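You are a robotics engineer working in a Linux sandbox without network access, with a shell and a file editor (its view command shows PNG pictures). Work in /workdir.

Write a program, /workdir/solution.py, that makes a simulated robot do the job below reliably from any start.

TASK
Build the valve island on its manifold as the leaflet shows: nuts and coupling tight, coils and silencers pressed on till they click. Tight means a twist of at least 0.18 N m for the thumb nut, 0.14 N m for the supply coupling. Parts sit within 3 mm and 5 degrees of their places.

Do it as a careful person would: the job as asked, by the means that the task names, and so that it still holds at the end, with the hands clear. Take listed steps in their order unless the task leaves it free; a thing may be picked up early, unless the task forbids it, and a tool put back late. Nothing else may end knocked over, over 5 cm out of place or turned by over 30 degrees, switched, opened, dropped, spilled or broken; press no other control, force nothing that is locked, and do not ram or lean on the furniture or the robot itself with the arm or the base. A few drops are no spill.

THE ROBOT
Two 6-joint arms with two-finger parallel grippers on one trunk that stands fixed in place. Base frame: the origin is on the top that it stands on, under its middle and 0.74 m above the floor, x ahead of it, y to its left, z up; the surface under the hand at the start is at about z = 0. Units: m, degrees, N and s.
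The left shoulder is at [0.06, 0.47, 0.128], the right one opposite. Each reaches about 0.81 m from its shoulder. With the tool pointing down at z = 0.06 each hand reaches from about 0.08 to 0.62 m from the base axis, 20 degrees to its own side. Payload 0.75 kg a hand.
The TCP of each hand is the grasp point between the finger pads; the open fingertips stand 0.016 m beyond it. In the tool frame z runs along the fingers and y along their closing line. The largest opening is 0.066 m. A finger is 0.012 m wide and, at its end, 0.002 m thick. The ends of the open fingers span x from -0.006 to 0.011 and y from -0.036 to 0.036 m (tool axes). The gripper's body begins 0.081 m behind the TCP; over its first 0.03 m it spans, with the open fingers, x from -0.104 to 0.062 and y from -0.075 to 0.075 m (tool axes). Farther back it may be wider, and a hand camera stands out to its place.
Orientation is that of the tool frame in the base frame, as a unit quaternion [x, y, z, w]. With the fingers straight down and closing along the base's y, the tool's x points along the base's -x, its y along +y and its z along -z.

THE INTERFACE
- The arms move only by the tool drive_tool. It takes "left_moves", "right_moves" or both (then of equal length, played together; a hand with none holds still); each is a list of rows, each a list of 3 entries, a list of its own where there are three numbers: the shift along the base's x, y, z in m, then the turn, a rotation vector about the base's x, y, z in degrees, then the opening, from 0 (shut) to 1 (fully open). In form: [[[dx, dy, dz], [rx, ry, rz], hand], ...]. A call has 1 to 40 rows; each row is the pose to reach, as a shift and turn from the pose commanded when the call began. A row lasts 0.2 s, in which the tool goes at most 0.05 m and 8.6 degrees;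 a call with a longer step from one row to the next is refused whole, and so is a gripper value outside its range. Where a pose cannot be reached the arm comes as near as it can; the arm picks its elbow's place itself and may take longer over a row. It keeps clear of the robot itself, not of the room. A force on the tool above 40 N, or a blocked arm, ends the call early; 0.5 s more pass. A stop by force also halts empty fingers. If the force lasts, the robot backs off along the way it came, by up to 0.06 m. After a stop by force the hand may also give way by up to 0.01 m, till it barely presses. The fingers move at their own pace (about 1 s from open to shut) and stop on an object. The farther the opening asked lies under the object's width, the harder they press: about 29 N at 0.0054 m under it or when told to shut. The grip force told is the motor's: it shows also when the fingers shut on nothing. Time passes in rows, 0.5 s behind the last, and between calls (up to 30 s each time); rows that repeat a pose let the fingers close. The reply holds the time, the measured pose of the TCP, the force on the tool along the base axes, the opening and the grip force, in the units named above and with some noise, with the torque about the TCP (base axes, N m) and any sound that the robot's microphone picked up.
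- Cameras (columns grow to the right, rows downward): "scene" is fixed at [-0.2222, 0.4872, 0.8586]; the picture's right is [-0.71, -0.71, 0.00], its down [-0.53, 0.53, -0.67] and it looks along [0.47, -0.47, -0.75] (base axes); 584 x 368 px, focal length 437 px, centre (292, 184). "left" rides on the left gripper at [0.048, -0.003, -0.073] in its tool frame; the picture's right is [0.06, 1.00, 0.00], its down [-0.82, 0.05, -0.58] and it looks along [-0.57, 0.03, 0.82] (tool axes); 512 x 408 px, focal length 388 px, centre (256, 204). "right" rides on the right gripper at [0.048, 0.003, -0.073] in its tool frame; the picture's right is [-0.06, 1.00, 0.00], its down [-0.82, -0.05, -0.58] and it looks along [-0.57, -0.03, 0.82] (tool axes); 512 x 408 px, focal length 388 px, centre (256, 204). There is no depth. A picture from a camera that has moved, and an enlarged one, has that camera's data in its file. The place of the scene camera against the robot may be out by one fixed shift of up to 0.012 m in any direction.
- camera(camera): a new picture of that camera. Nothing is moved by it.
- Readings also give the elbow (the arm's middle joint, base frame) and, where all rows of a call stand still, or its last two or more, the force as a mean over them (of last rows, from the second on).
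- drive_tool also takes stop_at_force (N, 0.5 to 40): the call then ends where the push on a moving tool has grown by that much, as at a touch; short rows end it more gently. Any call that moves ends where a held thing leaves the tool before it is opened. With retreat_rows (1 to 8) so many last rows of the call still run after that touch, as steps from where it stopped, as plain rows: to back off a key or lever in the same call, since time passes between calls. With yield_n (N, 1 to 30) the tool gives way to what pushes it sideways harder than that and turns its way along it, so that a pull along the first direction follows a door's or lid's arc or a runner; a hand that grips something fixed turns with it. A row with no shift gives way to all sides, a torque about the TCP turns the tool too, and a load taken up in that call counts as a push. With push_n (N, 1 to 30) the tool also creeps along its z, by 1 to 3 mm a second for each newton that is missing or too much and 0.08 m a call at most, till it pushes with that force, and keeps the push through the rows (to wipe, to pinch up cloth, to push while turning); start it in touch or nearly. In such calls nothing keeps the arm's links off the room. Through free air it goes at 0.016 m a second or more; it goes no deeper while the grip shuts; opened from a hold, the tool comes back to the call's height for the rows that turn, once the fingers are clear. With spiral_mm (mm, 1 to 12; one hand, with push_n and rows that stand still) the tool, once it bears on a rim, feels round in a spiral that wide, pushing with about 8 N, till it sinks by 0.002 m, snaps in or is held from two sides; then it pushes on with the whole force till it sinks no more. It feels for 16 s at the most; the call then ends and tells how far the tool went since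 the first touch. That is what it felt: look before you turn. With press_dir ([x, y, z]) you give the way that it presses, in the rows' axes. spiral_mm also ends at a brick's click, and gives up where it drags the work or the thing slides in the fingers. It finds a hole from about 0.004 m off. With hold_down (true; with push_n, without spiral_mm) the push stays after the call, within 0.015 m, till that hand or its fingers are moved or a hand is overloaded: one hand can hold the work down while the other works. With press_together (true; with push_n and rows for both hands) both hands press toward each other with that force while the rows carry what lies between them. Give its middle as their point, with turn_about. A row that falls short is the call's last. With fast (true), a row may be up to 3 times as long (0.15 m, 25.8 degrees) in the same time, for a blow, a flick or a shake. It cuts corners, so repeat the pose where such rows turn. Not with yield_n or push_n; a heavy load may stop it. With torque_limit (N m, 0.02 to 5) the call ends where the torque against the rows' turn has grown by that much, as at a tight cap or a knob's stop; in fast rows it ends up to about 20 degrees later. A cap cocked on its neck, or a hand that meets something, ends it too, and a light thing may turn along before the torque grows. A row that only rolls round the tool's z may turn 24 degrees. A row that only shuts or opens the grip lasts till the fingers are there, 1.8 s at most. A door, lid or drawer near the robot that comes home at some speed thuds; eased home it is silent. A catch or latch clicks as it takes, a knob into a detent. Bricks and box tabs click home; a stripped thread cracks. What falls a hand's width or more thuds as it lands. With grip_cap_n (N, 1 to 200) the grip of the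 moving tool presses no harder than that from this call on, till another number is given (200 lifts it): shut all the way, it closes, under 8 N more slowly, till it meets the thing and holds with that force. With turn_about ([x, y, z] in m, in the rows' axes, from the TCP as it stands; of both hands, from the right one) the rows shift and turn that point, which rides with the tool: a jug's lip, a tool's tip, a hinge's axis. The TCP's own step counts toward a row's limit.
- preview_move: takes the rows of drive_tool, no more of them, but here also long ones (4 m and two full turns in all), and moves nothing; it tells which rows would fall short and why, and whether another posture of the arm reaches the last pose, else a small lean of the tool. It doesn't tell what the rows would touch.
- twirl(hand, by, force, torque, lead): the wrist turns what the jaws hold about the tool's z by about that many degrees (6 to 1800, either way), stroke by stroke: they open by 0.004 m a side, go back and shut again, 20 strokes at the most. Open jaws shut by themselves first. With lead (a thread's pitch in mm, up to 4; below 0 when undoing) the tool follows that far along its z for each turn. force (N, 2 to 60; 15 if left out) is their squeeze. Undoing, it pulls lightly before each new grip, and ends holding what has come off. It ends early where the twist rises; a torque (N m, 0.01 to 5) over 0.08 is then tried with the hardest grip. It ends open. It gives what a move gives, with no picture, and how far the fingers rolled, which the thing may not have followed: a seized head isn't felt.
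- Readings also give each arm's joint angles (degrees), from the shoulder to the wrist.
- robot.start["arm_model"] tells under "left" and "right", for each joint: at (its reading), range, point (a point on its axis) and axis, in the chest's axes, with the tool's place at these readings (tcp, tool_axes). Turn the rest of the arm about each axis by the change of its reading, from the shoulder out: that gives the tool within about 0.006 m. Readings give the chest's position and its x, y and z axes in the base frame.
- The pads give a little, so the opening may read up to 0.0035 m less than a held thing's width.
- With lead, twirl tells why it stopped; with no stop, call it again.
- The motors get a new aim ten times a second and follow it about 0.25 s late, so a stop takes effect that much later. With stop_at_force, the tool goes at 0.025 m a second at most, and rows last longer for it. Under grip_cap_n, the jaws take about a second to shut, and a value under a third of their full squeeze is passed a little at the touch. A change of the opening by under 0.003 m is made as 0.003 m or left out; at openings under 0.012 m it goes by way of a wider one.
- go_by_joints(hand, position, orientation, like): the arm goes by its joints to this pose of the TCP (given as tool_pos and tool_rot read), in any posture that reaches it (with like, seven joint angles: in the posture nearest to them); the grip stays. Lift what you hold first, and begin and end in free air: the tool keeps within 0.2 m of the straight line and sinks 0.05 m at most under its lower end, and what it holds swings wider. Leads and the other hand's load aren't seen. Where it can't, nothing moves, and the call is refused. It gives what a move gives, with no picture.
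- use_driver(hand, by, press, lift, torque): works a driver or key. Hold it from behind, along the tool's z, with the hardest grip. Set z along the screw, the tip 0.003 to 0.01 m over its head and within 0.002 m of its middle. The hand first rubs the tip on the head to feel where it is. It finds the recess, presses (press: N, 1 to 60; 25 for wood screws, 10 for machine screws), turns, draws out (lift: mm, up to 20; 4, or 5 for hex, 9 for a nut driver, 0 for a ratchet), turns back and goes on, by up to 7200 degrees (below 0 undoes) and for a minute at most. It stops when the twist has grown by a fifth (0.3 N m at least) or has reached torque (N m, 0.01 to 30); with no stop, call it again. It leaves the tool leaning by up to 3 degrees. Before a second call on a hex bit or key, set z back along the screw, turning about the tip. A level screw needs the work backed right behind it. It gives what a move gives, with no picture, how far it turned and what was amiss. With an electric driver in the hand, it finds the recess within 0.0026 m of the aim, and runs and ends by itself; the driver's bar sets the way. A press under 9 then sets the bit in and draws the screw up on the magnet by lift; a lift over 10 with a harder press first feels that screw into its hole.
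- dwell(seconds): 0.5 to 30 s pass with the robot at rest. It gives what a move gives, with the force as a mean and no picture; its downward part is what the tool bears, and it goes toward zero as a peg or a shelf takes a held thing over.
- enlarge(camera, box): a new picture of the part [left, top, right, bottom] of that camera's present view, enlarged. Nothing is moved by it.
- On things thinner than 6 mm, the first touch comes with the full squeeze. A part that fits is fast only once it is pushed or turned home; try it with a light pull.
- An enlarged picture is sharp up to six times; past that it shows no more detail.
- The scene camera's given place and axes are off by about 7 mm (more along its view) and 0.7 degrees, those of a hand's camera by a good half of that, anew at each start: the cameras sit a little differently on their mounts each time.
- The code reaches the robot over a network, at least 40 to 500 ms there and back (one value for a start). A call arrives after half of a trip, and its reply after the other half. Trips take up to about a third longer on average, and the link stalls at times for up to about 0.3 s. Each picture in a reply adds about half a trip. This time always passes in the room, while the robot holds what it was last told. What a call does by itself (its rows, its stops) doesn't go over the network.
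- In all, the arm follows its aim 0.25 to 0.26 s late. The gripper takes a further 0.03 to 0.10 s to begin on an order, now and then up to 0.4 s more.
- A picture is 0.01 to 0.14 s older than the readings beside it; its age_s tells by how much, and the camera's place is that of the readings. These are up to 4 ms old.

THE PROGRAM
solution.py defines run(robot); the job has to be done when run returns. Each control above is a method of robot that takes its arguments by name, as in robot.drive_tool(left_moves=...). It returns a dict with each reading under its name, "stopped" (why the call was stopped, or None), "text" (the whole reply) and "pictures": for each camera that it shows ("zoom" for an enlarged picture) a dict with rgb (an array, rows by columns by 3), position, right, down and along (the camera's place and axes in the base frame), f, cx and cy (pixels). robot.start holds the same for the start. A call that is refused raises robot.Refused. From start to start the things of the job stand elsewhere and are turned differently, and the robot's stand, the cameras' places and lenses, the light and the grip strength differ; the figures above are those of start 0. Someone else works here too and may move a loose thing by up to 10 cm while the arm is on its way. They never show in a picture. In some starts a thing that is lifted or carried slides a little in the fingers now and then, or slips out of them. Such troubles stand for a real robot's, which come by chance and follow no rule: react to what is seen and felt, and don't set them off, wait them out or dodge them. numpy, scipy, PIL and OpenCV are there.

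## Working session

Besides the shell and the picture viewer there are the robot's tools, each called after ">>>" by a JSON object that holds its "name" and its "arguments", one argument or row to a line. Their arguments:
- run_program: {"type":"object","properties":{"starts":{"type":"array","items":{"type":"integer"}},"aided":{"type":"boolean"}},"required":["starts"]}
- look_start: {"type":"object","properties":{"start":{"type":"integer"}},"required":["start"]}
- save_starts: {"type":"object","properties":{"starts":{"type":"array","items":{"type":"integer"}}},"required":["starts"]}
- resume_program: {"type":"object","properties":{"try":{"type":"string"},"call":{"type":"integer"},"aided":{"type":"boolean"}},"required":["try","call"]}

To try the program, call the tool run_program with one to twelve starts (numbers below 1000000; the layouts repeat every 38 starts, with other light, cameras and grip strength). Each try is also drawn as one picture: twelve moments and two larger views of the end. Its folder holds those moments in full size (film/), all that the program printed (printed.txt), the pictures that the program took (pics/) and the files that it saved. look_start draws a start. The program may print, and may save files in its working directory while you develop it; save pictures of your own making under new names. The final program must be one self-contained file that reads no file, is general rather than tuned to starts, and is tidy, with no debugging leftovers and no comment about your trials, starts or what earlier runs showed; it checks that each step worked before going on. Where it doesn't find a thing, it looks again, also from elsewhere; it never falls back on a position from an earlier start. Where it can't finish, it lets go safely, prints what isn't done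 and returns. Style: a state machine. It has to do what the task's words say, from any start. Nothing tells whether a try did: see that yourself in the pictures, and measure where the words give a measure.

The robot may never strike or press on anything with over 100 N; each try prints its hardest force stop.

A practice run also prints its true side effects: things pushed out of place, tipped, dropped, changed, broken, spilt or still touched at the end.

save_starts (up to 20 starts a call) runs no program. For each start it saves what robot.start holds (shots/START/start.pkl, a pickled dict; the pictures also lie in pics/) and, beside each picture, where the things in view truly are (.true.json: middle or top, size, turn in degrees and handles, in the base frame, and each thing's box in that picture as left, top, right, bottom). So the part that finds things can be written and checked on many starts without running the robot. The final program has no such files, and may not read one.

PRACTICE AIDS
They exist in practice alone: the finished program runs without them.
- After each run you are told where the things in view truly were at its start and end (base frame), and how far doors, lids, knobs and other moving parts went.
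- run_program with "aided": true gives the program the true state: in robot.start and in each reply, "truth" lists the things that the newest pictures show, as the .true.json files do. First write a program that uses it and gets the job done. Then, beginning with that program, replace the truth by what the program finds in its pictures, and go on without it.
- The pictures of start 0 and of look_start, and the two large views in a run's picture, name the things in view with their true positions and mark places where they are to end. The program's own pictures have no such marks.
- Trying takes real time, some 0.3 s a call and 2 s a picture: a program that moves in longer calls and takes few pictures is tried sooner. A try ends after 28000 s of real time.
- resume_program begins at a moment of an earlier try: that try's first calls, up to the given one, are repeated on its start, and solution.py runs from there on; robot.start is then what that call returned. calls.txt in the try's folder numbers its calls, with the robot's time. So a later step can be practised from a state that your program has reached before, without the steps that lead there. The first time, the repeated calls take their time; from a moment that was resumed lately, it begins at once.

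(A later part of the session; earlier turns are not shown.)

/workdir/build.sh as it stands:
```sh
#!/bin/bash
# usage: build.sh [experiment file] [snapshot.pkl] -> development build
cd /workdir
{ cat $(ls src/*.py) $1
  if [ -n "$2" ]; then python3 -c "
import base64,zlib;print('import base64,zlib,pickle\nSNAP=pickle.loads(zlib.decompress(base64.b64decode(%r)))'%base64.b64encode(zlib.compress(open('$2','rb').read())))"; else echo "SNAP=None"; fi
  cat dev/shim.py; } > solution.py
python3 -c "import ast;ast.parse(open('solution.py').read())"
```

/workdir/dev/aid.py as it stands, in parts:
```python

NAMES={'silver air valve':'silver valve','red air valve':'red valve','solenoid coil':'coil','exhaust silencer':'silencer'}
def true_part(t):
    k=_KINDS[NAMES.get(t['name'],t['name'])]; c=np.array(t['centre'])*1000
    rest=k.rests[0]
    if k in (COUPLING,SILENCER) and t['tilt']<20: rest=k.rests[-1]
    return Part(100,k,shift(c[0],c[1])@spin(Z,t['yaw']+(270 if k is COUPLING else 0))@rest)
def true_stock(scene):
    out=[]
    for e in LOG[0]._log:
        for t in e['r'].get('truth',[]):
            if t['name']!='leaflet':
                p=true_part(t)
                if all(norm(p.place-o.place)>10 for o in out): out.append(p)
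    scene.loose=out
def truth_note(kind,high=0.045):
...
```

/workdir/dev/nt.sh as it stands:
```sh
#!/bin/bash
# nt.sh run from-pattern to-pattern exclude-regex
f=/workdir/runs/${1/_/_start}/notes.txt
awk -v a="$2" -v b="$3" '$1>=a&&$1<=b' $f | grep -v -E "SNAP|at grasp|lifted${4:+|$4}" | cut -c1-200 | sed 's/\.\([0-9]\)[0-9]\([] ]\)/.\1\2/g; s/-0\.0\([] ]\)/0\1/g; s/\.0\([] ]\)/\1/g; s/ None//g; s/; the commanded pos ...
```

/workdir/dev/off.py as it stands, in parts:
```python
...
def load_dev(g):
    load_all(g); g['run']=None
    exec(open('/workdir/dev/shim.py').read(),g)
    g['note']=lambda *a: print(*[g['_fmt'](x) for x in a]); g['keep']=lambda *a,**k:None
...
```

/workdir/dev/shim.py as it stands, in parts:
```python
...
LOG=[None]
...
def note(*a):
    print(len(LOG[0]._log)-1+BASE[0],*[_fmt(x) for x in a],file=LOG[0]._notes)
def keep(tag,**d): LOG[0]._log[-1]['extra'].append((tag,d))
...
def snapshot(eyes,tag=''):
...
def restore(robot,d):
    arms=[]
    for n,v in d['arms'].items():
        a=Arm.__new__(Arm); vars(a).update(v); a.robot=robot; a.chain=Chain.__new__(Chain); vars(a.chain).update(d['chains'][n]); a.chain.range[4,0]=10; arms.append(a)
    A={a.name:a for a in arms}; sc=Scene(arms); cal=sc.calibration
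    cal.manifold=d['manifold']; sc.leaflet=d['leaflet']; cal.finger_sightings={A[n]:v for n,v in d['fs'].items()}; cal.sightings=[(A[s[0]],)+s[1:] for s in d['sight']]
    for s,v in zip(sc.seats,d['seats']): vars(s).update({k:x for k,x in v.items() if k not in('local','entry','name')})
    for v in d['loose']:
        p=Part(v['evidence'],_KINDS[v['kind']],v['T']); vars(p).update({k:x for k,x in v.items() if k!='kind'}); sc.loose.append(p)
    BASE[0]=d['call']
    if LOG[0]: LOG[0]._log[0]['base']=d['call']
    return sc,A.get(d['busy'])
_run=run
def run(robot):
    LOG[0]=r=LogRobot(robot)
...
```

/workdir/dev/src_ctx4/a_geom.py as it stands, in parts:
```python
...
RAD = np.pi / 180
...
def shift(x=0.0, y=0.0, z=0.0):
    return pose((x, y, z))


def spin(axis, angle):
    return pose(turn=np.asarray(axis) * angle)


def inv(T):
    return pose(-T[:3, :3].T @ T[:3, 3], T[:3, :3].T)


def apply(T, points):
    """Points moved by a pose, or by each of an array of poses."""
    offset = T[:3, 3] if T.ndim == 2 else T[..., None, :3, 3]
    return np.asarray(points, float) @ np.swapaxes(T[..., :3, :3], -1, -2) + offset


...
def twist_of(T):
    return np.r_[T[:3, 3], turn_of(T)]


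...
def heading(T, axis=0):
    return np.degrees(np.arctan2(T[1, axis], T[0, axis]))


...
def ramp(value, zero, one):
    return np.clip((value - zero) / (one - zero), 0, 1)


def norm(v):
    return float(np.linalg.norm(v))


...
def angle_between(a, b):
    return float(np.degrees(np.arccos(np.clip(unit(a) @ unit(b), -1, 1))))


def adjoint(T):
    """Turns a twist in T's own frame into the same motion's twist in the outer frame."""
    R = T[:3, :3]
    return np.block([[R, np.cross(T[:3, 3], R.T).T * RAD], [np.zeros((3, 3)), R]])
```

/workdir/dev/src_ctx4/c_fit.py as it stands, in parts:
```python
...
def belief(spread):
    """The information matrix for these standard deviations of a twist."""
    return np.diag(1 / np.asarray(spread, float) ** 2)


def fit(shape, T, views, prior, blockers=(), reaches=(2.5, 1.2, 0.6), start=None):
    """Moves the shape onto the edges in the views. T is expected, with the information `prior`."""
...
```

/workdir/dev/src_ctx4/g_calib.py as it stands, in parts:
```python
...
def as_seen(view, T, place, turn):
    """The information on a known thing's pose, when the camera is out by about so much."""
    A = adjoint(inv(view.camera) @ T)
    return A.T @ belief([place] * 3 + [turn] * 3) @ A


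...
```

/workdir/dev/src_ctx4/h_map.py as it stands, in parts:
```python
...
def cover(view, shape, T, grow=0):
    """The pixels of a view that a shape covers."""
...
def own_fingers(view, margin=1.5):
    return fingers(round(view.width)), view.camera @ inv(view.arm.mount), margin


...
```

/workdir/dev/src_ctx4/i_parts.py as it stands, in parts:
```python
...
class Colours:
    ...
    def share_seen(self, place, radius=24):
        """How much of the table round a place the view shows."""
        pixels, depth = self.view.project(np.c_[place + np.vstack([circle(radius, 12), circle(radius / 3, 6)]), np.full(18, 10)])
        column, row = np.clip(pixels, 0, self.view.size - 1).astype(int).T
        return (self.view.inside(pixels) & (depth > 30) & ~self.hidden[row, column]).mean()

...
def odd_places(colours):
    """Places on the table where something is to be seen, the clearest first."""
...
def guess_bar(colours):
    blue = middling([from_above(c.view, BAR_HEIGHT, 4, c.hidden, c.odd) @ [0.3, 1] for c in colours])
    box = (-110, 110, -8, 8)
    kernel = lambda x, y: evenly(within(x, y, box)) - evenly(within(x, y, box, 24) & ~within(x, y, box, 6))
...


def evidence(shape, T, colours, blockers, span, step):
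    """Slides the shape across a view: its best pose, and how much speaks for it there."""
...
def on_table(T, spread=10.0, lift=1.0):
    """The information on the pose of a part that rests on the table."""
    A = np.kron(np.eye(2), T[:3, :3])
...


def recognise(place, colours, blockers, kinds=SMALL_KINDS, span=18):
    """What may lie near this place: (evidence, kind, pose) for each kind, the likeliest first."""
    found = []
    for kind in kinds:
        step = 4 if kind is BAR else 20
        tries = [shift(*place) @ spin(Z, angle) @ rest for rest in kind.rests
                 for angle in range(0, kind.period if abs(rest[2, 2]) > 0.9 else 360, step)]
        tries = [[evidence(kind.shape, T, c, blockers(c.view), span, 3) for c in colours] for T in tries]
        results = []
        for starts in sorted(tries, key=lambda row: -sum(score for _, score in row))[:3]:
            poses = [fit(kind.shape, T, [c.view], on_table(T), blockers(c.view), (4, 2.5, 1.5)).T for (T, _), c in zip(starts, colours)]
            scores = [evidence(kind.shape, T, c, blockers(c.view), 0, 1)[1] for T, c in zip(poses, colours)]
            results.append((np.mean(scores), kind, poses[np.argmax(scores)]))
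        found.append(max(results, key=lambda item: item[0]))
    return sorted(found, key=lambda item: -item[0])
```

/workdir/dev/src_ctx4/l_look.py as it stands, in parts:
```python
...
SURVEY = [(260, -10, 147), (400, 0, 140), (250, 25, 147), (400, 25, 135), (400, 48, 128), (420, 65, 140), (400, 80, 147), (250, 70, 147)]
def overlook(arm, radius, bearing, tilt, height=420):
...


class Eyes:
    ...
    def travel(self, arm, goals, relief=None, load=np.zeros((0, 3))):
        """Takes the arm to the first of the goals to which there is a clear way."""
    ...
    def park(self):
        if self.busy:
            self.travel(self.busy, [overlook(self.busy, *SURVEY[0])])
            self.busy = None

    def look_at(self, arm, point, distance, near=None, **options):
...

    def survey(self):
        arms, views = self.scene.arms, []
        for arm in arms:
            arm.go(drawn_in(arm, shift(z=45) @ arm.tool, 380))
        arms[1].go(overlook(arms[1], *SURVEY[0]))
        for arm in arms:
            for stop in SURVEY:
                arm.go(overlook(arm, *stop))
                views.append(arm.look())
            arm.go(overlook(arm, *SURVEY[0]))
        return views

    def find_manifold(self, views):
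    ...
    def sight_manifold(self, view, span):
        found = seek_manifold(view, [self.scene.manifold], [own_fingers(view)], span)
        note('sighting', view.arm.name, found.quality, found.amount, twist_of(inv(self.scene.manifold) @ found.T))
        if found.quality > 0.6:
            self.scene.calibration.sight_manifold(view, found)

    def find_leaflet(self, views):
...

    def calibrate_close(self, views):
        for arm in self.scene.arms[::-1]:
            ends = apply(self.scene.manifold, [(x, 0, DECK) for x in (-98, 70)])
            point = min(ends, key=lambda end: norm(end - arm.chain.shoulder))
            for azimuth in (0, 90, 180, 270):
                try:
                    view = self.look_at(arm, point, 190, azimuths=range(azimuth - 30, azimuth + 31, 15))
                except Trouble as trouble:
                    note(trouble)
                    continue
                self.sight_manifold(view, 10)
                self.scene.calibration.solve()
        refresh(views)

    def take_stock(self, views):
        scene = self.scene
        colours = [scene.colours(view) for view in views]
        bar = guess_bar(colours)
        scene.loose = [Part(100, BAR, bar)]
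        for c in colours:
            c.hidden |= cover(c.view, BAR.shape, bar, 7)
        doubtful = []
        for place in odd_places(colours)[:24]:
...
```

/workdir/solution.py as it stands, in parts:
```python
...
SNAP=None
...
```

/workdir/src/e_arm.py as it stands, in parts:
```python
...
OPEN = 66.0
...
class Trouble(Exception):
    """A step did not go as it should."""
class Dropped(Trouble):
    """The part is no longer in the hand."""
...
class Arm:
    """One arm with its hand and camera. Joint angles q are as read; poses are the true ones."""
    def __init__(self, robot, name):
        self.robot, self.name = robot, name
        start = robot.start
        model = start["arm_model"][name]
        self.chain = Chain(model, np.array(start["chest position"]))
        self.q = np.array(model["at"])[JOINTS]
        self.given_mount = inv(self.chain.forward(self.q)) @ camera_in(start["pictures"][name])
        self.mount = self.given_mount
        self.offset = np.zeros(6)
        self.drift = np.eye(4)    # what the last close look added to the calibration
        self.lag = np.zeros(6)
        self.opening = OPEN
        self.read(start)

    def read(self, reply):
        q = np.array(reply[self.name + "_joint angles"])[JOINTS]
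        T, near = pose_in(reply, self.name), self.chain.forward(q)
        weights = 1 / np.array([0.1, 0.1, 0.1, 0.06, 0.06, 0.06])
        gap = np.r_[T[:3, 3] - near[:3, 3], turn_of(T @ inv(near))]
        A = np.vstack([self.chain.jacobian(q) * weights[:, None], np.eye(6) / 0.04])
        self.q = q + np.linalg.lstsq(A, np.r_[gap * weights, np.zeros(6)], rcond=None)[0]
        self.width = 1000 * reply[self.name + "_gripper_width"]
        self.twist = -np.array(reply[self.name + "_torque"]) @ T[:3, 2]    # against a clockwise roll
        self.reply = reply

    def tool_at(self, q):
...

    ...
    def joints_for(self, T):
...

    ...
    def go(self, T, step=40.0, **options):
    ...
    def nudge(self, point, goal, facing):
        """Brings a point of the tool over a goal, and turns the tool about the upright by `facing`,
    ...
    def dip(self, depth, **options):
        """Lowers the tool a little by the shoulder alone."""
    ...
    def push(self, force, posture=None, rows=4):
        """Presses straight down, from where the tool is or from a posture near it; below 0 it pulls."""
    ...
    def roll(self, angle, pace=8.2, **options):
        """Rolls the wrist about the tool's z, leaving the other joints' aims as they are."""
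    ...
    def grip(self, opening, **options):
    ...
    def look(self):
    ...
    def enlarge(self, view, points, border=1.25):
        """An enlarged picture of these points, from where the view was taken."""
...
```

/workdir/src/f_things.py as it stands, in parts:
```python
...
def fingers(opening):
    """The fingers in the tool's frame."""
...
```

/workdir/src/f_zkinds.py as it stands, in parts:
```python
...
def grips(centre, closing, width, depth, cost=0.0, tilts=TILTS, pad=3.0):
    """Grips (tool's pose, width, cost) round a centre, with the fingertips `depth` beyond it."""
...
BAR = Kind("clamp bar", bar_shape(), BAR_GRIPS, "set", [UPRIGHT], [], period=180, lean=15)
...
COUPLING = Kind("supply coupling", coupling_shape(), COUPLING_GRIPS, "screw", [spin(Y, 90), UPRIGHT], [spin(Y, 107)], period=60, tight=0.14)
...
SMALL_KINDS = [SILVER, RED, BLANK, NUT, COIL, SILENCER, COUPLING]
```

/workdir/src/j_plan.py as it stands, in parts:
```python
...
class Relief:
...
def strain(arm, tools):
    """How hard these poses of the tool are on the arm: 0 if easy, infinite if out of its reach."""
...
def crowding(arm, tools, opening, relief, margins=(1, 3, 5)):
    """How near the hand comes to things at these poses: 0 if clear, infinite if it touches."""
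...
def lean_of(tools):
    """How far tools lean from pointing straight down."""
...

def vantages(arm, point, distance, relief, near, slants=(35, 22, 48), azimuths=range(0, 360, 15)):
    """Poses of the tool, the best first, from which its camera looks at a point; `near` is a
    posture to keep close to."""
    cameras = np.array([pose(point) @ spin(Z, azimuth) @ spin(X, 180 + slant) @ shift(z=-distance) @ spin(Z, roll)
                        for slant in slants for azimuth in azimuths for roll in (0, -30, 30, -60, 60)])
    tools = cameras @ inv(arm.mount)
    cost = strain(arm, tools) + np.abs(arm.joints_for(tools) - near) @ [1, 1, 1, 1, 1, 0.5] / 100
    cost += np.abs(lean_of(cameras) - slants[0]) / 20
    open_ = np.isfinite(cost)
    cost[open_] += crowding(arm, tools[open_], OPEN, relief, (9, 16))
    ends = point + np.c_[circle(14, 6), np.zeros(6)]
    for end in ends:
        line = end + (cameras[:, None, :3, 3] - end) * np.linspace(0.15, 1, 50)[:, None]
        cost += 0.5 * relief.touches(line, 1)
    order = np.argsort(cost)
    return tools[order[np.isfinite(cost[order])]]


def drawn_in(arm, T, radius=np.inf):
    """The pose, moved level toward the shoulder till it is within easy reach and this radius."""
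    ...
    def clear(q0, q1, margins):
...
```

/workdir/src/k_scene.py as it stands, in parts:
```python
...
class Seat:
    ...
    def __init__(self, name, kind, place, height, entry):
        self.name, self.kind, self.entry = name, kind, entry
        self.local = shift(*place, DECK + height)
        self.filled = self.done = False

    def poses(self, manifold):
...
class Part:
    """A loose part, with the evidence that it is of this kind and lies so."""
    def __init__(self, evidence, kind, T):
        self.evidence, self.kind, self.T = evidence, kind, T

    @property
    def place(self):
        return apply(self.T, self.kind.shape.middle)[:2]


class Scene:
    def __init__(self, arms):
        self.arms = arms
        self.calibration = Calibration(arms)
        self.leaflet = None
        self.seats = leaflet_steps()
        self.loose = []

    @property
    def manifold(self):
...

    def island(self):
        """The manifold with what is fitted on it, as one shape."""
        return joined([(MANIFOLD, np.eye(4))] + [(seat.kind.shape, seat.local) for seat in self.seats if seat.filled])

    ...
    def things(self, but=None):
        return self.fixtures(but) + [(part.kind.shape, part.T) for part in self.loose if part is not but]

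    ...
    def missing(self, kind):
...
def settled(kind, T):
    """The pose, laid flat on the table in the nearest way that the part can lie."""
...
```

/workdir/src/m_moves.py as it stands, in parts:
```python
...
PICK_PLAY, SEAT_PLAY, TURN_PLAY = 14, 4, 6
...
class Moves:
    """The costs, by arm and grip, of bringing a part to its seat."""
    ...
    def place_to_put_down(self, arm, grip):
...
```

```bash
cd /workdir
python3 - <<'E'
def sub(f,a,b,n=1):
    s=open(f).read(); assert a in s,(f,a); open(f,'w').write(s.replace(a,b) if n==0 else s.replace(a,b,n))
f='src/k_scene.py'
sub(f,'''        self.filled = self.done = False
''','''        self.filled = False
        self.attempts = 0
''')
sub(f,'''        self.evidence, self.kind, self.T = evidence, kind, T
''','''        self.evidence, self.kind, self.T = evidence, kind, T
        self.confirmed = False
''')
sub(f,'''        return apply(self.T, self.kind.shape.middle)[:2]
''','''        return apply(self.T, self.kind.shape.middle)[:2]

    @property
    def fallen(self):
        return all(rest[2, :3] @ self.T[2, :3] < 0.99 for rest in self.kind.usual)

    @property
    def perched(self):
        return apply(self.T, self.kind.shape.corners)[:, 2].min() > 8
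''')
sub(f,'''        self.loose = []
''','''        self.loose = []
        self.guesses = []
''')
sub(f,'for part in self.loose if part is not but]','for part in self.loose + self.guesses if part is not but]')
f='src/e_arm.py'
sub(f,'''        self.opening = OPEN
        self.read(start)''','''        self.opening = OPEN
        self.clicked = False
        self.read(start)''')
sub(f,'''        self.reply = reply
''','''        self.clicked |= any(sound in str(reply.get("heard")) for sound in ("snap", "click"))
        self.reply = reply
''')
f='src/i_parts.py'
s=open(f).read(); i=s.index('def recognise')
open(f,'w').write(s[:i]+'''def recognise(place, colours, blockers, kinds, fallen=(), span=18):
    """What may lie near this place: (evidence, kind, pose) for each kind, the likeliest first.
    The kinds in `fallen` may lie in any way."""
    found = []
    for kind in kinds:
        step = 4 if kind is BAR else 20
        tries = [shift(*place) @ spin(Z, angle) @ rest for rest in (kind.rests if kind in fallen else kind.usual)
                 for angle in range(0, kind.period if abs(rest[2, 2]) > 0.99 else 360, step)]
        tries = [[evidence(kind.shape, T, c, blockers(c.view), span, 3) for c in colours] for T in tries]
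        results = []
        for starts in sorted(tries, key=lambda row: -sum(score for _, score in row))[:6 if kind in fallen else 3]:
            poses = [fit(kind.shape, T, [c.view], on_table(T), blockers(c.view), (4, 2.5, 1.5)).T for (T, _), c in zip(starts, colours)]
            scores = [evidence(kind.shape, T, c, blockers(c.view), 0, 1)[1] for T, c in zip(poses, colours)]
            results.append((np.mean(scores), kind, poses[np.argmax(scores)]))
        found.append(max(results, key=lambda item: item[0]))
    return sorted(found, key=lambda item: -item[0])
''')
f='src/j_plan.py'
sub(f,'''    cost += np.abs(lean_of(cameras) - slants[0]) / 20
''','''    cost += np.abs(lean_of(cameras) - slants[0]) / 20 + np.where(tools[:, 2, 3] < 78, np.inf, 0)
    for view in seen_from:
        cost += 4 * ramp(cameras[:, :3, 2] @ view.camera[:3, 2], 0.75, 0.95)
''')
sub(f,'''slants=(35, 22, 48), azimuths=range(0, 360, 15)):
    """Poses of the tool, the best first, from which its camera looks at a point; `near` is a
    posture to keep close to."""''','''slants=(35, 22, 48), azimuths=range(0, 360, 15), seen_from=()):
    """Poses of the tool, the best first, from which its camera looks at a point; `near` is a
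    posture to keep close to, `seen_from` are earlier views to differ from."""''')
f='src/l_look.py'
s=open(f).read(); i=s.index('    def take_stock')
open(f,'w').write(s[:i]+'''    def arm_for(self, place):
        return min(self.scene.arms, key=lambda arm: norm(arm.chain.shoulder[:2] - place) - 120 * (arm is self.busy))

    def guess_parts(self, views, fallen):
        """What may lie at the places where the views show something that is not yet known."""
        scene = self.scene
        colours = [scene.colours(view) for view in views]
        guesses = [Part(100, BAR, guess_bar(colours))] if scene.missing(BAR) > 0 else []
        for part in scene.loose + guesses:
            for c in colours:
                c.hidden |= cover(c.view, part.kind.shape, part.T, 7)
        for place in odd_places(colours)[:24]:
            best = sorted(colours, key=lambda c: -c.share_seen(place) + norm(c.view.camera[:2, 3] - place) / 4000)[:2]
            best = [c for c in best if c.share_seen(place) > 0.5]
            if best and all(norm(part.place - place) > 20 for part in scene.loose + guesses):
                score, kind, T = recognise(place, best, scene.blockers, SMALL_KINDS, fallen)[0]
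                guesses.append(Part(score, kind, settled(kind, T)))
                note('guess', place, kind.name, score)
        return guesses

    def identify(self, guess, fallen):
        """Looks closely at a guessed part, from up to three sides: the part that lies there, or None."""
        scene, views, scores, poses = self.scene, [], {}, {}
        kinds, distance = ([BAR], 270) if guess.kind is BAR else (SMALL_KINDS, 190)
        arm = self.arm_for(guess.place)
        while True:
            view = self.look_at(arm, np.r_[guess.place, 12], distance, seen_from=views)
            views.append(view)
            found = recognise(guess.place, [scene.colours(view)], scene.blockers, kinds, fallen)
            for score, kind, T in found:
                scores.setdefault(kind, []).append(score)
                if score == max(scores[kind]):
                    poses[kind] = view, T
            ranks = sorted(kinds, key=lambda kind: -np.mean(scores[kind]))
            first, second = ([np.mean(scores[kind]) for kind in ranks] + [0])[:2]
            view, T = poses[ranks[0]]
            close = fit(ranks[0].shape, T, [view], on_table(T, lift=1.5), scene.blockers(view))
            note('identify', guess.place, [(k.name, round(s)) for s, k, _ in found[:3]], ranks[0].name, close.quality)
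            keep('check', kind=ranks[0].name, T=close.T, camera=views[-1].camera, place=guess.place)
            if first > 40 and first > 1.7 * second and close.quality > 0.5 or len(views) == 3 and first > 22 and close.quality > 0.4:
                return Part(first, ranks[0], settled(ranks[0], close.T))
            if len(views) == 3 or first < 10 * len(views):
                return None

    def take_stock(self, views, wanted, fallen=()):
        """Identifies what the views show, the likeliest things first, till no wanted kind is missing."""
        scene = self.scene
        scene.guesses = self.guess_parts(views, fallen)

        def promise(guess):
            hand = (self.busy or scene.arms[0]).tool[:2, 3]
            return min(guess.evidence, 45) * (1 if scene.missing(guess.kind) > 0 else 0.5) - norm(guess.place - hand) / 50

        while scene.guesses and any(scene.missing(kind) > 0 for kind in wanted):
            guess = max(scene.guesses, key=promise)
            try:
                part = self.identify(guess, fallen)
            except Trouble as trouble:
                note('cannot look', guess.place, trouble)
                part = None
            scene.guesses.remove(guess)
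            if part and all(norm(other.place - part.place) > 12 for other in scene.loose):
                scene.loose.append(part)
        scene.guesses = []

    def look_round(self, place):
        """Two views of the table round a place."""
        views = []
        for _ in range(2):
            views.append(self.look_at(self.arm_for(place), np.r_[place, 0], 380, slants=(30, 20, 40), seen_from=views))
        return views

    def inspect(self, arm, seat, views):
        """Looks at a seat from a new side: the fit of its part on or just over it."""
        scene, shape = self.scene, seat.kind.shape
        goal = scene.manifold @ seat.local
        view = self.look_at(arm, apply(goal, shape.middle), 250 if seat.kind is BAR else 190, slants=(48, 38, 28), seen_from=views)
        views.append(view)
        island, blockers = scene.island(but=seat), [own_fingers(view)]
        found = fit(island, scene.manifold, [view], as_seen(view, scene.manifold, 3, 1), blockers + [(shape, goal, 3)], (5, 3, 1.5, 0.7))
        view.camera = scene.manifold @ inv(found.T) @ view.camera
        starts = [goal @ shift(z=z) @ spin(Z, angle) for z in np.arange(0, seat.entry + 3, 3)
                  for angle in (range(0, 60, 15) if seat.kind is COUPLING else [0])]
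        prior = belief([0.7, 0.7, 3, 2, 2, 10 if seat.kind.round else 2])
        fits = [fit(shape, T, [view], prior, blockers + [(island, scene.manifold, -0.3)], (2, 1, 0.6)) for T in starts]
        best = max(fits, key=lambda f: f.quality)
        note('inspect', seat.name, found.quality, best.quality, twist_of(inv(goal) @ best.T), [f.quality for f in fits[:6]])
        keep('check', kind=seat.kind.name, T=best.T, camera=view.camera)
        return best
''')
sub(f,'''    def survey(self):
        arms, views = self.scene.arms, []
        for arm in arms:
            arm.go(drawn_in(arm, shift(z=45) @ arm.tool, 380))
        arms[1].go(overlook(arms[1], *SURVEY[0]))
        for arm in arms:
            for stop in SURVEY:
                arm.go(overlook(arm, *stop))
                views.append(arm.look())
            arm.go(overlook(arm, *SURVEY[0]))
        return views
''','''    def raise_arms(self):
        for arm in self.scene.arms:
            arm.go(drawn_in(arm, shift(z=45) @ arm.tool, 380))
        for arm in self.scene.arms:
            arm.go(overlook(arm, *SURVEY[0]))

    def survey(self, variant=0):
        """Views of the whole table; each variant takes them from other places."""
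        self.park()
        views = []
        for arm in self.scene.arms:
            arm.drift, arm.opening = np.eye(4), OPEN
            for radius, bearing, tilt in SURVEY:
                arm.go(overlook(arm, radius, bearing - 9 * (variant % 3), tilt + 4 * (variant % 2)))
                views.append(arm.look())
            arm.go(overlook(arm, *SURVEY[0]))
        return views
''')
sub(f,'''        if self.busy:
            self.travel''','''        if self.busy:
            self.busy.drift = np.eye(4)
            self.travel''')
sub(f,'''                except Trouble as trouble:
                    note(trouble)
                    continue''','''                except Trouble:
                    continue''')
sub(f,'''        note('sighting', view.arm.name, found.quality, found.amount, twist_of(inv(self.scene.manifold) @ found.T))
''','')
sub('src/k_scene.py','''    def island(self):''','''    def island(self, but=None):''')
sub('src/k_scene.py','''for seat in self.seats if seat.filled])''','''for seat in self.seats if seat.filled and seat is not but])''')
E
cat > src/n_hand.py <<'E'


# ---------------------------------------------------------------------------------------------
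# Handling a part: picking it up, carrying it and setting it down.
# ---------------------------------------------------------------------------------------------

class Handling:
    """One move of one part. `held` is the part's pose in the tool's frame."""

    def __init__(self, eyes, move):
        self.eyes, self.scene, self.arm, self.part, self.goal = eyes, eyes.scene, move.arm, move.part, move.goal
        self.kind, self.grip = move.part.kind, move.grip
        self.held = self.taken = inv(self.kind.grips[move.grip])
        self.width = self.kind.widths[move.grip]

    @property
    def part_pose(self):
        return self.arm.tool @ self.held

    @property
    def holding(self):
        return self.arm.opening == 0 and self.arm.width > 8

    def tool_for(self, T):
        return T @ inv(self.held)

    def error(self):
        """How the part stands against its goal, in the goal's frame."""
        return twist_of(inv(self.goal) @ self.part_pose)

    def lift(self, height, step=20):
        T = shift(z=height) @ self.arm.tool
        self.arm.go(drawn_in(self.arm, T) if height > 25 else T, step)

    def approach(self):
        """Hovers over the part and looks at it once more; tells whether it still lies there."""
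        arm, part, shape = self.arm, self.part, self.kind.shape
        grasp = self.tool_for(part.T)
        arm.drift, arm.opening = np.eye(4), min(self.width + (SEAT_PLAY + 4 if part.perched else PICK_PLAY), OPEN)
        rise = apply(part.T, shape.corners)[:, 2].max() + 12 - apply(grasp, fingers(round(arm.opening)).corners)[:, 2].min()
        self.eyes.travel(arm, [drawn_in(arm, shift(z=rise) @ grasp)])
        view = arm.look()
        blockers = self.scene.blockers(view)
        if part.perched:
            self.measure_island(view, part.T)
            found = fit(shape, part.T, [view], belief([1.5] * 3 + [3] * 3), blockers[:1])
            part.T = found.T
            return found.quality > 0.35
        start, score = evidence(shape, part.T, self.scene.colours(view), blockers, 8, 1)
        rough = fit(shape, part.T, [view], on_table(part.T, 5, 1.5), blockers, (2.5, 1.2), start)
        note('hover', self.kind.name, score, rough.quality)
        if not part.confirmed and (score < 15 or rough.quality < 0.35) or rough.quality < 0.25:
            return False
        close = arm.enlarge(view, apply(rough.T, shape.corners))
        found = fit(shape, rough.T, [close], on_table(rough.T, 5, 2), blockers, (1.5, 0.7, 0.4))
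        part.T = settled(self.kind, found.T)
        arm.drift = shift(z=(apply(part.T, shape.middle) - apply(found.T, shape.middle))[2])
        note('   close', found.quality, arm.drift[2, 3], twist_of(inv(grasp @ self.held) @ part.T))
        keep('hover', kind=self.kind.name, T=found.T, camera=close.camera, mount=arm.mount, width=arm.width)
        return True

    def grasp(self):
        """Shuts the fingers on the part; tells whether they stand as far apart as they should."""
        arm, part = self.arm, self.part
        grasp = self.tool_for(part.T)
        for _ in range(3):
            arm.go(grasp, 10)
            if np.abs(twist_of(inv(grasp) @ arm.tool)[:3]).max() < 1.6:
                break
        seen = inv(arm.tool) @ part.T
        arm.grip(0)
        note('gripped', arm.width, self.width, arm.reply[arm.name + '_gripper_force'], twist_of(inv(grasp) @ arm.tool))
        self.held = self.taken = shift(*(seen - self.held)[:3, 3] * [1, 0, 1]) @ self.held
        return -5 < arm.width - self.width < 2

    def carry(self, height):
        load = apply(self.held, self.kind.shape.probes)
        self.eyes.travel(self.arm, [drawn_in(self.arm, self.tool_for(shift(z=height) @ self.goal))], load=load)
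        if not self.holding:
            raise Dropped(f"the {self.arm.name} hand is empty")

    def measure_held(self, view, reaches=(2.5, 1.2, 0.6)):
        """The part is most likely where it was taken; a clearly better fit shows that it has slid."""
        tool, shape = self.arm.tool, self.kind.shape
        A = adjoint(shift(z=-8) @ self.taken)
        blockers = [own_fingers(view, 0.8)]
        firm, slid = (fit(shape, tool @ self.taken, [view], A.T @ belief(spread) @ A, blockers, wider + reaches, tool @ self.held)
                      for spread, wider in (([1, 0.4, 1, 0.5, 0.5, 0.5], ()), ([4, 0.5, 4, 1, 5, 1], (5, 3))))
        found = slid if slid.amount > 1.15 * firm.amount else firm
        keep('held', kind=self.kind.name, T=found.T, before=tool @ self.taken, camera=view.camera, mount=self.arm.mount, width=self.arm.width)
        note('held', firm.quality, slid.quality, found.amount, twist_of(inv(self.taken) @ inv(tool) @ found.T), 'SLID' * (found is slid))
        self.held = inv(tool) @ found.T
        if found is slid:
            self.taken = self.held

    def measure_island(self, view, part_pose):
        """Corrects the arm's pose by where the view shows the manifold and what is fitted on it."""
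        arm, manifold = self.arm, self.scene.manifold
        blockers = [own_fingers(view), (self.kind.shape, part_pose, 1.5)]
        found = fit(self.scene.island(), manifold, [view], as_seen(view, manifold, 2, 0.7), blockers, (4, 2.5, 1.2, 0.6))
        keep('island', T=found.T, camera=view.camera, filled=[s.filled for s in self.scene.seats])
        change = manifold @ inv(found.T)
        note('island', found.quality, found.amount, twist_of(inv(self.goal) @ change @ self.goal))
        arm.drift = change @ arm.drift
        view.camera = change @ view.camera

    def sink(self, height):
        """Lowers the part straight down to a height over its goal, levelling it on the way."""
        x, y, _, _, _, turn = self.error()
        self.arm.go(self.tool_for(shift(z=height) @ self.goal @ shift(x, y) @ spin(Z, turn)), 4, free=False, hold=2)
        note('sunk', height, self.error(), self.arm.reply['stopped'], self.arm.reply.get('heard'))

    def release(self):
        self.arm.push(0.5)
        self.arm.grip(self.width + SEAT_PLAY)
        note('released', self.error())
        self.lift(25, 8)
        self.lift(30)

    def set_down(self):
        arm = self.arm
        self.carry(30)
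        self.measure_held(arm.look())
        arm.go(self.tool_for(shift(z=6) @ self.goal), 10)
        arm.go(shift(z=self.goal[2, 3] - 5 - self.part_pose[2, 3]) @ arm.tool, 4, free=False, hold=2)
        self.part.T, self.part.confirmed = settled(self.kind, self.part_pose), False
        self.release()
        self.scene.loose.append(self.part)
E
cat > src/o_fit.py <<'E'


# ---------------------------------------------------------------------------------------------
# Fitting a part: sliding it onto its seat, and pressing or screwing it home.
# ---------------------------------------------------------------------------------------------

# Aims beside the measured one, along the tool's x and y, for a part that does not go on.
DITHERS = [(0, 0), (0, 0), (1.4, 0), (-1.4, 0), (0, 1.2), (0, -1.2), (2.6, 0), (-2.6, 0)]
PITCH = 1.25
WRIST_FRICTION = 0.05    # N m; it shows in the twist that is read


class Fitting(Handling):
    def __init__(self, eyes, move, seat):
        super().__init__(eyes, move)
        self.seat = seat
        self.sector = self.axis = self.thread_left = None

    def look_over(self, closely=False):
        view = self.arm.look()
        self.measure_held(view)
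        self.measure_island(view, self.part_pose)
        if closely:
            self.measure_held(self.arm.enlarge(view, apply(self.part_pose, self.kind.shape.corners), 1.1), (1.2, 0.6, 0.35))
        note('error', self.error())

    def well_held(self):
        """Whether the part can go onto its seat as it now sits in the fingers."""
        if self.kind.fixing == "screw":
            return norm(self.held[:2, 3]) < 2.5 and angle_between(self.held[:3, 2], -Z) < 3
        tool = self.tool_for(self.goal)[None]
        relief = self.scene.relief()
        return np.isfinite(strain(self.arm, tool) + crowding(self.arm, tool, self.width, relief, (0,)))[0]

    def align(self, dither):
        arm, height = self.arm, self.seat.entry + 5
        arm.go(self.tool_for(shift(z=height) @ self.goal), 8)
        self.look_over(closely=True)
        if norm(self.error()[:2]) > 3:
            arm.go(self.tool_for(shift(z=height) @ self.goal), 8)
        if abs(self.error()[2] - height) > 2:
            arm.dip(self.error()[2] - height)
        aim = self.goal[:3, 3] + arm.tool[:3, :2] @ dither
        for _ in range(12):
            turn = 0 if self.kind.round else self.error()[5]
            if np.hypot(norm((self.part_pose[:3, 3] - aim)[:2]), turn * RAD * self.kind.shape.radius) < 0.8:
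                break
            arm.nudge(self.held[:3, 3], aim, -turn)
        note('aligned', dither, self.error(), _)

    def slide_on(self):
        for dither in DITHERS:
            self.align(dither)
            snapshot(self.eyes, 'aligned')
            self.arm.clicked = False
            self.arm.dip(self.error()[2] - self.seat.entry + 6, free=False, hold=2)
            note('dipped', self.error()); truth_note(self.kind)
            if self.catch_thread() if self.kind.fixing == "screw" else self.enter():
                return True
            note('MISSED'); truth_note(self.kind)
            self.lift(self.seat.entry + 8 - self.error()[2], 8)
            self.look_over()
            if not self.well_held():
                break
        return False

    def enter(self):
        self.sink(max(self.seat.entry - 12, -3))
        if self.kind is BAR:
            self.look_over()
        error = self.error()
        return error[2] < self.seat.entry - 5.5 and (self.kind is not BAR or abs(error[4]) < 2.5)

    def press_home(self):
        """Presses the part down; tells whether it has clicked, if it is one that clicks."""
        arm = self.arm
        if self.seat.entry > 10:
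            self.sink(-3)
        posture = arm.q
        for force in (6, 12, 18, 24, 30) if self.kind.fixing == "snap" else (8,):
            if not arm.clicked:
                arm.push(force, posture)
                note('pushed', force, self.error(), arm.reply[arm.name + '_force'], arm.reply['stopped'], arm.reply.get('heard'))
        return arm.clicked or self.kind.fixing == "set"

    def plan_strokes(self):
        """Finds the sector in which the wrist can roll over the seat, and turns the goal to its start."""
        arm = self.arm
        rolls = np.arange(-164, 165, 4)
        q = np.tile(arm.joints_for(self.tool_for(self.goal)), (len(rolls), 1))
        q[:, 5] = arm.chain.hand * rolls
        tools = arm.tool_at(q)
        free = np.isfinite(crowding(arm, tools, self.width + TURN_PLAY, self.scene.relief(), (2,)))
        sectors = np.flatnonzero(np.diff(np.r_[0, free, 0])).reshape(-1, 2) - [0, 1]
        first, last = max(sectors, key=np.ptp, default=(0, 0))
        self.sector = rolls[first], rolls[last]
        note('sector', self.sector)
        if np.ptp(self.sector) < 64:
            raise Trouble(f"no room to turn the {self.kind.name}")
        self.goal = self.goal @ spin(Z, heading(inv(self.goal) @ tools[first + 1] @ self.held))

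    def bear(self, force):
        """Keeps the hand over the thread, at the part's height, and presses with a force."""
        posture = self.arm.joints_for(shift(z=self.thread_left) @ self.axis)
        self.arm.push(force, np.r_[posture[:5], self.arm.q[5]], 2)

    def stay_on_axis(self):
        self.thread_left = max(self.error()[2], 0)
        self.axis = shift(z=-self.thread_left) @ self.arm.tool

    def stroke(self):
        """Rolls the wrist to the end of its sector; tells whether the twist stopped it earlier."""
        arm, before = self.arm, self.arm.rolled
        stop = arm.roll(self.sector[1] - before, torque_limit=0.12)
        self.thread_left = max(self.thread_left - PITCH * (arm.rolled - before) / 360, 0)
        note('stroke', arm.rolled - before, self.error()[:5], self.thread_left, '%.2fx' % arm.twist, arm.width, stop, arm.reply.get('heard')); truth_note(self.kind)
        return stop

    def regrip(self):
        """Opens the fingers, rolls back by whole flats of the part and grips again."""
        arm = self.arm
        self.bear(0.5)
        arm.grip(self.width + TURN_PLAY)
        arm.roll(-((arm.rolled - self.sector[0] + 2) // 60 * 60))
        if abs(self.error()[2] - self.thread_left) > 1.5:
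            arm.dip(self.error()[2] - self.thread_left)
        arm.grip(0)
        if arm.width < self.width - 5:
            raise Dropped(f"the {self.kind.name} is not between the fingers")

    def on_thread(self):
        """Pulls lightly: a part that the thread holds does not come up."""
        arm = self.arm
        before = self.error()[2]
        self.bear(-5)
        note('pulled', self.error()[2] - before, self.error(), arm.reply[arm.name + '_force']); truth_note(self.kind)
        if self.error()[2] - before > 2.5:
            return False
        self.bear(2)
        return True

    def catch_thread(self):
        arm = self.arm
        arm.push(4)
        note('pushed', self.error()); truth_note(self.kind)
        self.stay_on_axis()
        self.stroke()
        return self.on_thread()

    def tighten(self):
        """Turns on in small steps; tells the highest twist that the part has borne."""
        arm, twists = self.arm, [0, 0]
        enough = self.kind.tight + WRIST_FRICTION + 0.04
        for _ in range(9):
            if arm.rolled > self.sector[1] - 5 or np.mean(twists[-2:]) > enough:
                break
            arm.roll(5)
            twists.append(arm.twist)
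        note('tighten', ['%.2fx' % t for t in twists[2:]], arm.width, arm.reply.get('heard')); truth_note(self.kind)
        return np.convolve(twists, [0.5, 0.5], "valid").max() - WRIST_FRICTION

    def screw_home(self):
        """Runs the part down its thread and tightens it; tells whether it is tight."""
        arm, borne, tries = self.arm, 0.0, 0
        for _ in range(int(3600 / (np.ptp(self.sector) // 60 * 60)) + 8):
            if arm.rolled > self.sector[1] - 10:
                self.regrip()
            if borne > 0.06 or self.stroke():
                self.bear(0.5)
                twist = self.tighten()
                borne, tries = max(borne, twist), tries + (twist > 0.06)
                if borne > self.kind.tight + 0.04 or tries == 8:
                    break
                if arm.rolled - self.sector[0] > 58:
                    self.regrip()
        self.bear(0.5)
        return borne > self.kind.tight
E
cat > src/p_job.py <<'E'


# ---------------------------------------------------------------------------------------------
# The job, as a state machine: each state is a method that returns the next state.
# ---------------------------------------------------------------------------------------------

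MOST_ATTEMPTS = 14    # for each seat, counting relays and searches
MOST_TROUBLES = 25


class Job:
    def __init__(self, robot):
        self.robot = robot
        self.scene = Scene([Arm(robot, name) for name in ("left", "right")])
        self.eyes = Eyes(self.scene)
        self.seat = self.move = self.hand = self.last_place = None
        self.fallen = set()    # the kinds of which a part was dropped
        self.surveys = self.troubles = 0

    def run(self, state):
        while state:
            note('STATE', state.__name__)
            try:
                state = state()
            except (Trouble, self.robot.Refused) as trouble:
                print(f"While in '{state.__name__}': {trouble}")
                note('TROUBLE', trouble)
                self.troubles += 1
                if state == self.finish:
                    state = None
                elif self.troubles > MOST_TROUBLES:
                    state = self.finish
                elif self.scene.leaflet is None:
                    state = self.survey
                else:
                    state = self.after_drop if isinstance(trouble, Dropped) else self.recover
        undone = [seat.name for seat in self.scene.seats if not seat.filled]
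        print("Not done: " + ", ".join(undone) if undone else "The valve island is built.")

    def begin(self):
        self.eyes.raise_arms()
        return self.survey

    def whole_table(self):
        self.surveys += 1
        return self.eyes.survey(self.surveys - 1)

    def survey(self):
        if self.surveys == 3:
            return self.finish
        views = self.whole_table()
        self.eyes.find_manifold(views)
        self.eyes.find_leaflet(views)
        self.eyes.calibrate_close(views)
        snapshot(self.eyes, 'calibrated')
        self.eyes.take_stock(views, SMALL_KINDS + [BAR])
        return self.choose

    def choose(self):
        snapshot(self.eyes, 'choose')
        self.hand = None
        self.seat = next((seat for seat in self.scene.seats if not seat.filled), None)
        if self.seat is None or self.seat.attempts == MOST_ATTEMPTS:
            return self.finish
        self.seat.attempts += 1
        moves = [Moves(self.scene, self.seat, part).best() for part in self.scene.loose if part.kind is self.seat.kind]
        self.move = min(moves, key=lambda move: move.cost - 100 * move.part.perched, default=None)
        if self.move is None:
            return self.search
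        note('MOVE', self.seat.name, self.move.arm.name, self.move.grip, self.move.cost, self.move.relay, self.move.part.place, self.move.goal[:3, 3])
        if np.isinf(self.move.cost):
            print(f"No way to take the {self.seat.kind.name}")
            return self.finish
        self.hand = Fitting(self.eyes, self.move, self.seat)
        return self.approach

    def search(self):
        """Looks for the part that the seat needs: where it was last, then all over the table."""
        kind, scene = self.seat.kind, self.scene
        if self.last_place is not None:
            place, self.last_place = self.last_place, None
            self.eyes.take_stock(self.eyes.look_round(place), [kind], self.fallen)
            for part in scene.loose:
                part.confirmed |= part.kind is kind and norm(part.place - place) < 10
        else:
            self.eyes.take_stock(self.whole_table(), [kind], self.fallen)
            self.fallen.add(kind)
            self.seat.attempts = min(self.seat.attempts + 2 * (scene.missing(kind) > 0), MOST_ATTEMPTS)
        return self.choose

    def lose_part(self):
        self.scene.loose.remove(self.hand.part)
        self.last_place = self.hand.part.place

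    def approach(self):
        if self.hand.approach():
            return self.grasp
        self.lose_part()
        return self.search

    def grasp(self):
        hand = self.hand
        good = hand.grasp()
        self.lose_part()
        if not good:
            hand.arm.grip(hand.width + PICK_PLAY)
            hand.lift(50)
            self.fallen.add(hand.kind)
            return self.search
        if hand.part.perched and hand.kind.fixing == "screw":
            hand.plan_strokes()
            hand.stay_on_axis()
            if hand.on_thread():
                return self.fasten
        hand.lift(25 if hand.part.perched else 20)
        self.last_place = None
        return self.relay if self.move.relay else self.bring

    def relay(self):
        self.hand.set_down()
        return self.choose

    def put_down(self):
        hand = self.hand
        hand.goal = Moves(self.scene, self.seat, hand.part).place_to_put_down(hand.arm, hand.grip)
        return self.relay

    def bring(self):
        hand = self.hand
        if hand.kind.fixing == "screw":
            hand.plan_strokes()
        hand.carry(self.seat.entry + 22)
        hand.look_over()
        return self.slide_on if hand.well_held() else self.put_down

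    def slide_on(self):
        return self.fasten if self.hand.slide_on() else self.put_down

    def fasten(self):
        hand = self.hand
        fast = hand.screw_home() if hand.kind.fixing == "screw" else hand.press_home()
        hand.release()
        return self.inspect if fast else self.inspect_loose

    def inspect(self, fast=True):
        """Looks at the seat, from up to three sides, till it is clear how its part sits."""
        seat, views, fits = self.seat, [], []
        seat.filled = True    # while the arm moves round it
        while len(fits) < 3:
            fits.append(self.eyes.inspect(self.hand.arm, seat, views))
            truth_note(seat.kind)
            error = twist_of(inv(self.scene.manifold @ seat.local) @ fits[-1].T)
            if fast and fits[-1].quality > 0.4 and norm(error[:3]) < 2 and norm(error[3:5]) < 3:
                return self.choose
            if not fast and fits[-1].quality > 0.5:
                break
        seat.filled = False
        best = max(fits, key=lambda found: found.quality)
        if best.quality > 0.4:
            self.scene.loose.append(Part(100, seat.kind, best.T))
            return self.choose
        self.fallen.add(seat.kind)
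        self.last_place = best.T[:2, 3]
        return self.search

    def inspect_loose(self):
        return self.inspect(fast=False)

    def after_drop(self):
        hand = self.hand
        self.fallen.add(hand.kind)
        self.last_place = hand.arm.tool[:2, 3]
        at_seat = norm(hand.part_pose[:3, 3] - (self.scene.manifold @ self.seat.local)[:3, 3]) < self.seat.entry + 30
        hand.arm.grip(hand.width + SEAT_PLAY)
        hand.lift(50)
        self.robot.dwell(seconds=3)
        return self.inspect_loose if at_seat else self.search

    def recover(self):
        if self.hand and self.hand.holding:
            self.hand.lift(30)
            return self.put_down
        if self.eyes.busy:
            arm = self.eyes.busy
            arm.go(drawn_in(arm, shift(z=40) @ arm.tool))
        return self.choose

    def finish(self):
        """Lets go of anything that is still held, where it can rest, and takes the hands clear."""
        if self.hand and self.hand.holding:
            self.hand.arm.go(shift(z=-self.hand.arm.tool[2, 3]) @ self.hand.arm.tool, 8, stop_at_force=15)
            self.hand.release()
        self.eyes.park()


def run(robot):
    job = Job(robot)
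    job.run(job.begin)
E
python3 - <<'E'
s=open('/workdir/dev/shim.py').read()
s=s.replace("_run=run\n","""NAMES={'silver air valve':'silver valve','red air valve':'red valve','solenoid coil':'coil','exhaust silencer':'silencer'}
def truth_note(kind,high=0.045):
    for t in LOG[0]._log[-1]['r'].get('truth',[]):
        if NAMES.get(t['name'],t['name'])==kind.name and t['centre'][2]>high and min(norm(np.array(t['centre'][:2])-LOG[0]._last[h][:2]) for h in LOG[0]._last)<0.09+(high==0): note('   TRUE',np.array(t['centre'])*1000,t['yaw'],t['tilt'])
def resumed(robot):
    job=Job.__new__(Job); job.robot=robot; job.scene,busy=restore(robot,SNAP); job.eyes=Eyes(job.scene); job.eyes.busy=busy
    job.seat=job.move=job.hand=job.last_place=None; job.fallen=set(); job.surveys=1; job.troubles=0
    for a in job.scene.arms: a.clicked=False
    return job
if SNAP and 'EXPERIMENT' not in globals():
    def run(robot):
        job=resumed(robot); job.run(job.choose)
_run=run
""")
s=s.replace("for v in d['loose']:\n","for s in sc.seats: s.attempts=0\n    for v in d['loose']:\n")
open('/workdir/dev/shim.py','w').write(s)
E
./build.sh "" runs/020_start0/snap_154.pkl; grep "^154" runs/020_start0/notes.txt
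```

```text
154    TRUE silver air valve [295.00 -127.00 74.00] -90.00 0
154    TRUE silver air valve [293.00 -13.00 82.00] -90.00 0
154 SNAP placed
154 MOVE clamp bar left 2 5.14 False [285.69 -68.24 66.00]
```

```bash
cd /workdir; grep -H -E "TRUE (silver|red|blank).* (7|8|5|6)[0-9].00\]" runs/020_start*/notes.txt runs/021_start0/notes.txt | cut -c6-120; dev/nt.sh 020_0 70 80 "nudged"
```

```text
020_start0/notes.txt:80    TRUE silver air valve [293.00 -13.00 82.00] -90.00 0
020_start0/notes.txt:102    TRUE red air valve [295.00 -51.00 74.00] -90.00 0
020_start0/notes.txt:121    TRUE blanking block [295.00 -89.00 59.00] -90.00 0
020_start0/notes.txt:123    TRUE silver air valve [293.00 -13.00 82.00] -90.00 0
020_start0/notes.txt:137    TRUE silver air valve [293.00 -13.00 82.00] -90.00 0
020_start0/notes.txt:154    TRUE silver air valve [295.00 -127.00 74.00] -90.00 0
020_start0/notes.txt:154    TRUE silver air valve [293.00 -13.00 82.00] -90.00 0
020_start6/notes.txt:79    TRUE silver air valve [245.00 87.00 74.00] -90.00 0
020_start6/notes.txt:98    TRUE red air valve [245.00 49.00 74.00] -90.00 0
020_start6/notes.txt:116    TRUE blanking block [245.00 11.00 59.00] -90.00 0
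020_start6/notes.txt:119    TRUE silver air valve [245.00 87.00 74.00] -90.00 0
020_start6/notes.txt:135    TRUE silver air valve [245.00 87.00 74.00] -90.00 0
020_start6/notes.txt:135    TRUE silver air valve [245.00 -27.00 74.00] -90.00 0
70 held 0.3 56.4 [-0.3 0.2 1 -0.3 0.6 0.3]
70 island 0.8 97.1 [0.2 0.2 -3.2 -0.1 0 0.1]
70 error [0.2 0.7 27.2 -0.6 0.2 0.4]
72 held 0.3 61.1 [0.1 -0.2 0.2 -0.6 -0.1 0.2]
72 island 0.8 64 [0.2 0 0 -0.1 -0.1 0]
72 error [-0.8 -2.1 12.5 -0.6 0 0.3]
74 sunk 4 [0.2 -0.1 6.5 -0.3 -0.1 0.1] [0.5 1.8 -0.3]
75 sunk -4 [-0.9 1 6.3 0 0.4 0.1] [0.5 0.9 5.6]
76 released 27.5 [-1 1 6.2 0 0.5 0]
80    TRUE silver air valve [293 -13 82] -90 0
80 MOVE red valve on station 2 left 86 2.7 False [303.6 -49.2 44]
```

```bash
cd /workdir; cat > dev/e17.py <<'E'

EXPERIMENT=1
def run(robot):
    job=resumed(robot)
    for p in job.scene.loose:
        if p.kind is COUPLING: p.T=p.T@spin(Z,-30)
        p.T=shift(8,2)@settled(p.kind,p.T)
    job.seat=job.scene.seats[0]
    class H: arm=job.scene.arms[0]
    job.hand=H
    job.run(job.inspect)
E
./build.sh dev/e17.py runs/020_start0/snap_154.pkl
```

```text
(no output)
```

>>> {"name": "resume_program", "arguments": {
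  "try": "020_start0",
  "call": 154,
  "aided": true
}}

```text
start 0: the program ran to its end; ended at 1596 s after 618 calls; force stops 0; side effects: none; picture: runs/027_start0/film.png
truly, at the start (base frame, m): silver air valve middle [0.202, 0.279, 0.03], turned 173.0 degrees; red air valve middle [0.282, 0.197, 0.03], turned 130.0 degrees; silver air valve middle [0.132, -0.086, 0.03], turned -121.0 degrees; blanking block middle [0.432, 0.22, 0.015], turned -137.0 degrees; clamp bar middle [0.301, 0.395, 0.005], turned -156.0 degrees; thumb nut middle [0.458, 0.155, 0.008], turned -27.0 degrees; thumb nut middle [0.423, 0.052, 0.008], turned -139.0 degrees; solenoid coil middle [0.404, -0.064, 0.014], turned -114.0 degrees; solenoid coil middle [0.443, -0.256, 0.014], turned -73.0 degrees; solenoid coil middle [0.387, -0.316, 0.014], turned -163.0 degrees; exhaust silencer middle [0.431, -0.395, 0.009], turned -20.0 degrees; exhaust silencer middle [0.235, -0.524, 0.009], turned -95.0 degrees; supply coupling middle [0.185, -0.179, 0.012], turned -45.0 degrees; leaflet middle [0.593, -0.107, 0.133], turned -86.0 degrees
truly, at the end (base frame, m): silver air valve middle [0.295, -0.127, 0.074], turned -90.0 degrees; red air valve middle [0.295, -0.051, 0.074], turned -90.0 degrees; silver air valve middle [0.295, -0.013, 0.074], turned -89.0 degrees; blanking block middle [0.295, -0.089, 0.059], turned -90.0 degrees; clamp bar middle [0.276, -0.069, 0.073], turned 90.0 degrees; thumb nut middle [0.277, 0.028, 0.083], turned -89.0 degrees; thumb nut middle [0.277, -0.168, 0.088], turned 35.0 degrees; solenoid coil middle [0.404, -0.064, 0.014], turned -114.0 degrees; solenoid coil middle [0.443, -0.256, 0.014], turned -73.0 degrees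; solenoid coil middle [0.387, -0.316, 0.014], turned -163.0 degrees; exhaust silencer middle [0.431, -0.395, 0.009], turned -20.0 degrees; exhaust silencer middle [0.235, -0.524, 0.009], turned -95.0 degrees; supply coupling middle [0.185, -0.179, 0.012], turned -45.0 degrees
Not done: thumb nut 2, coil on station 1, coil on station 2, coil on station 4, silencer 1, silencer 2, supply coupling
```

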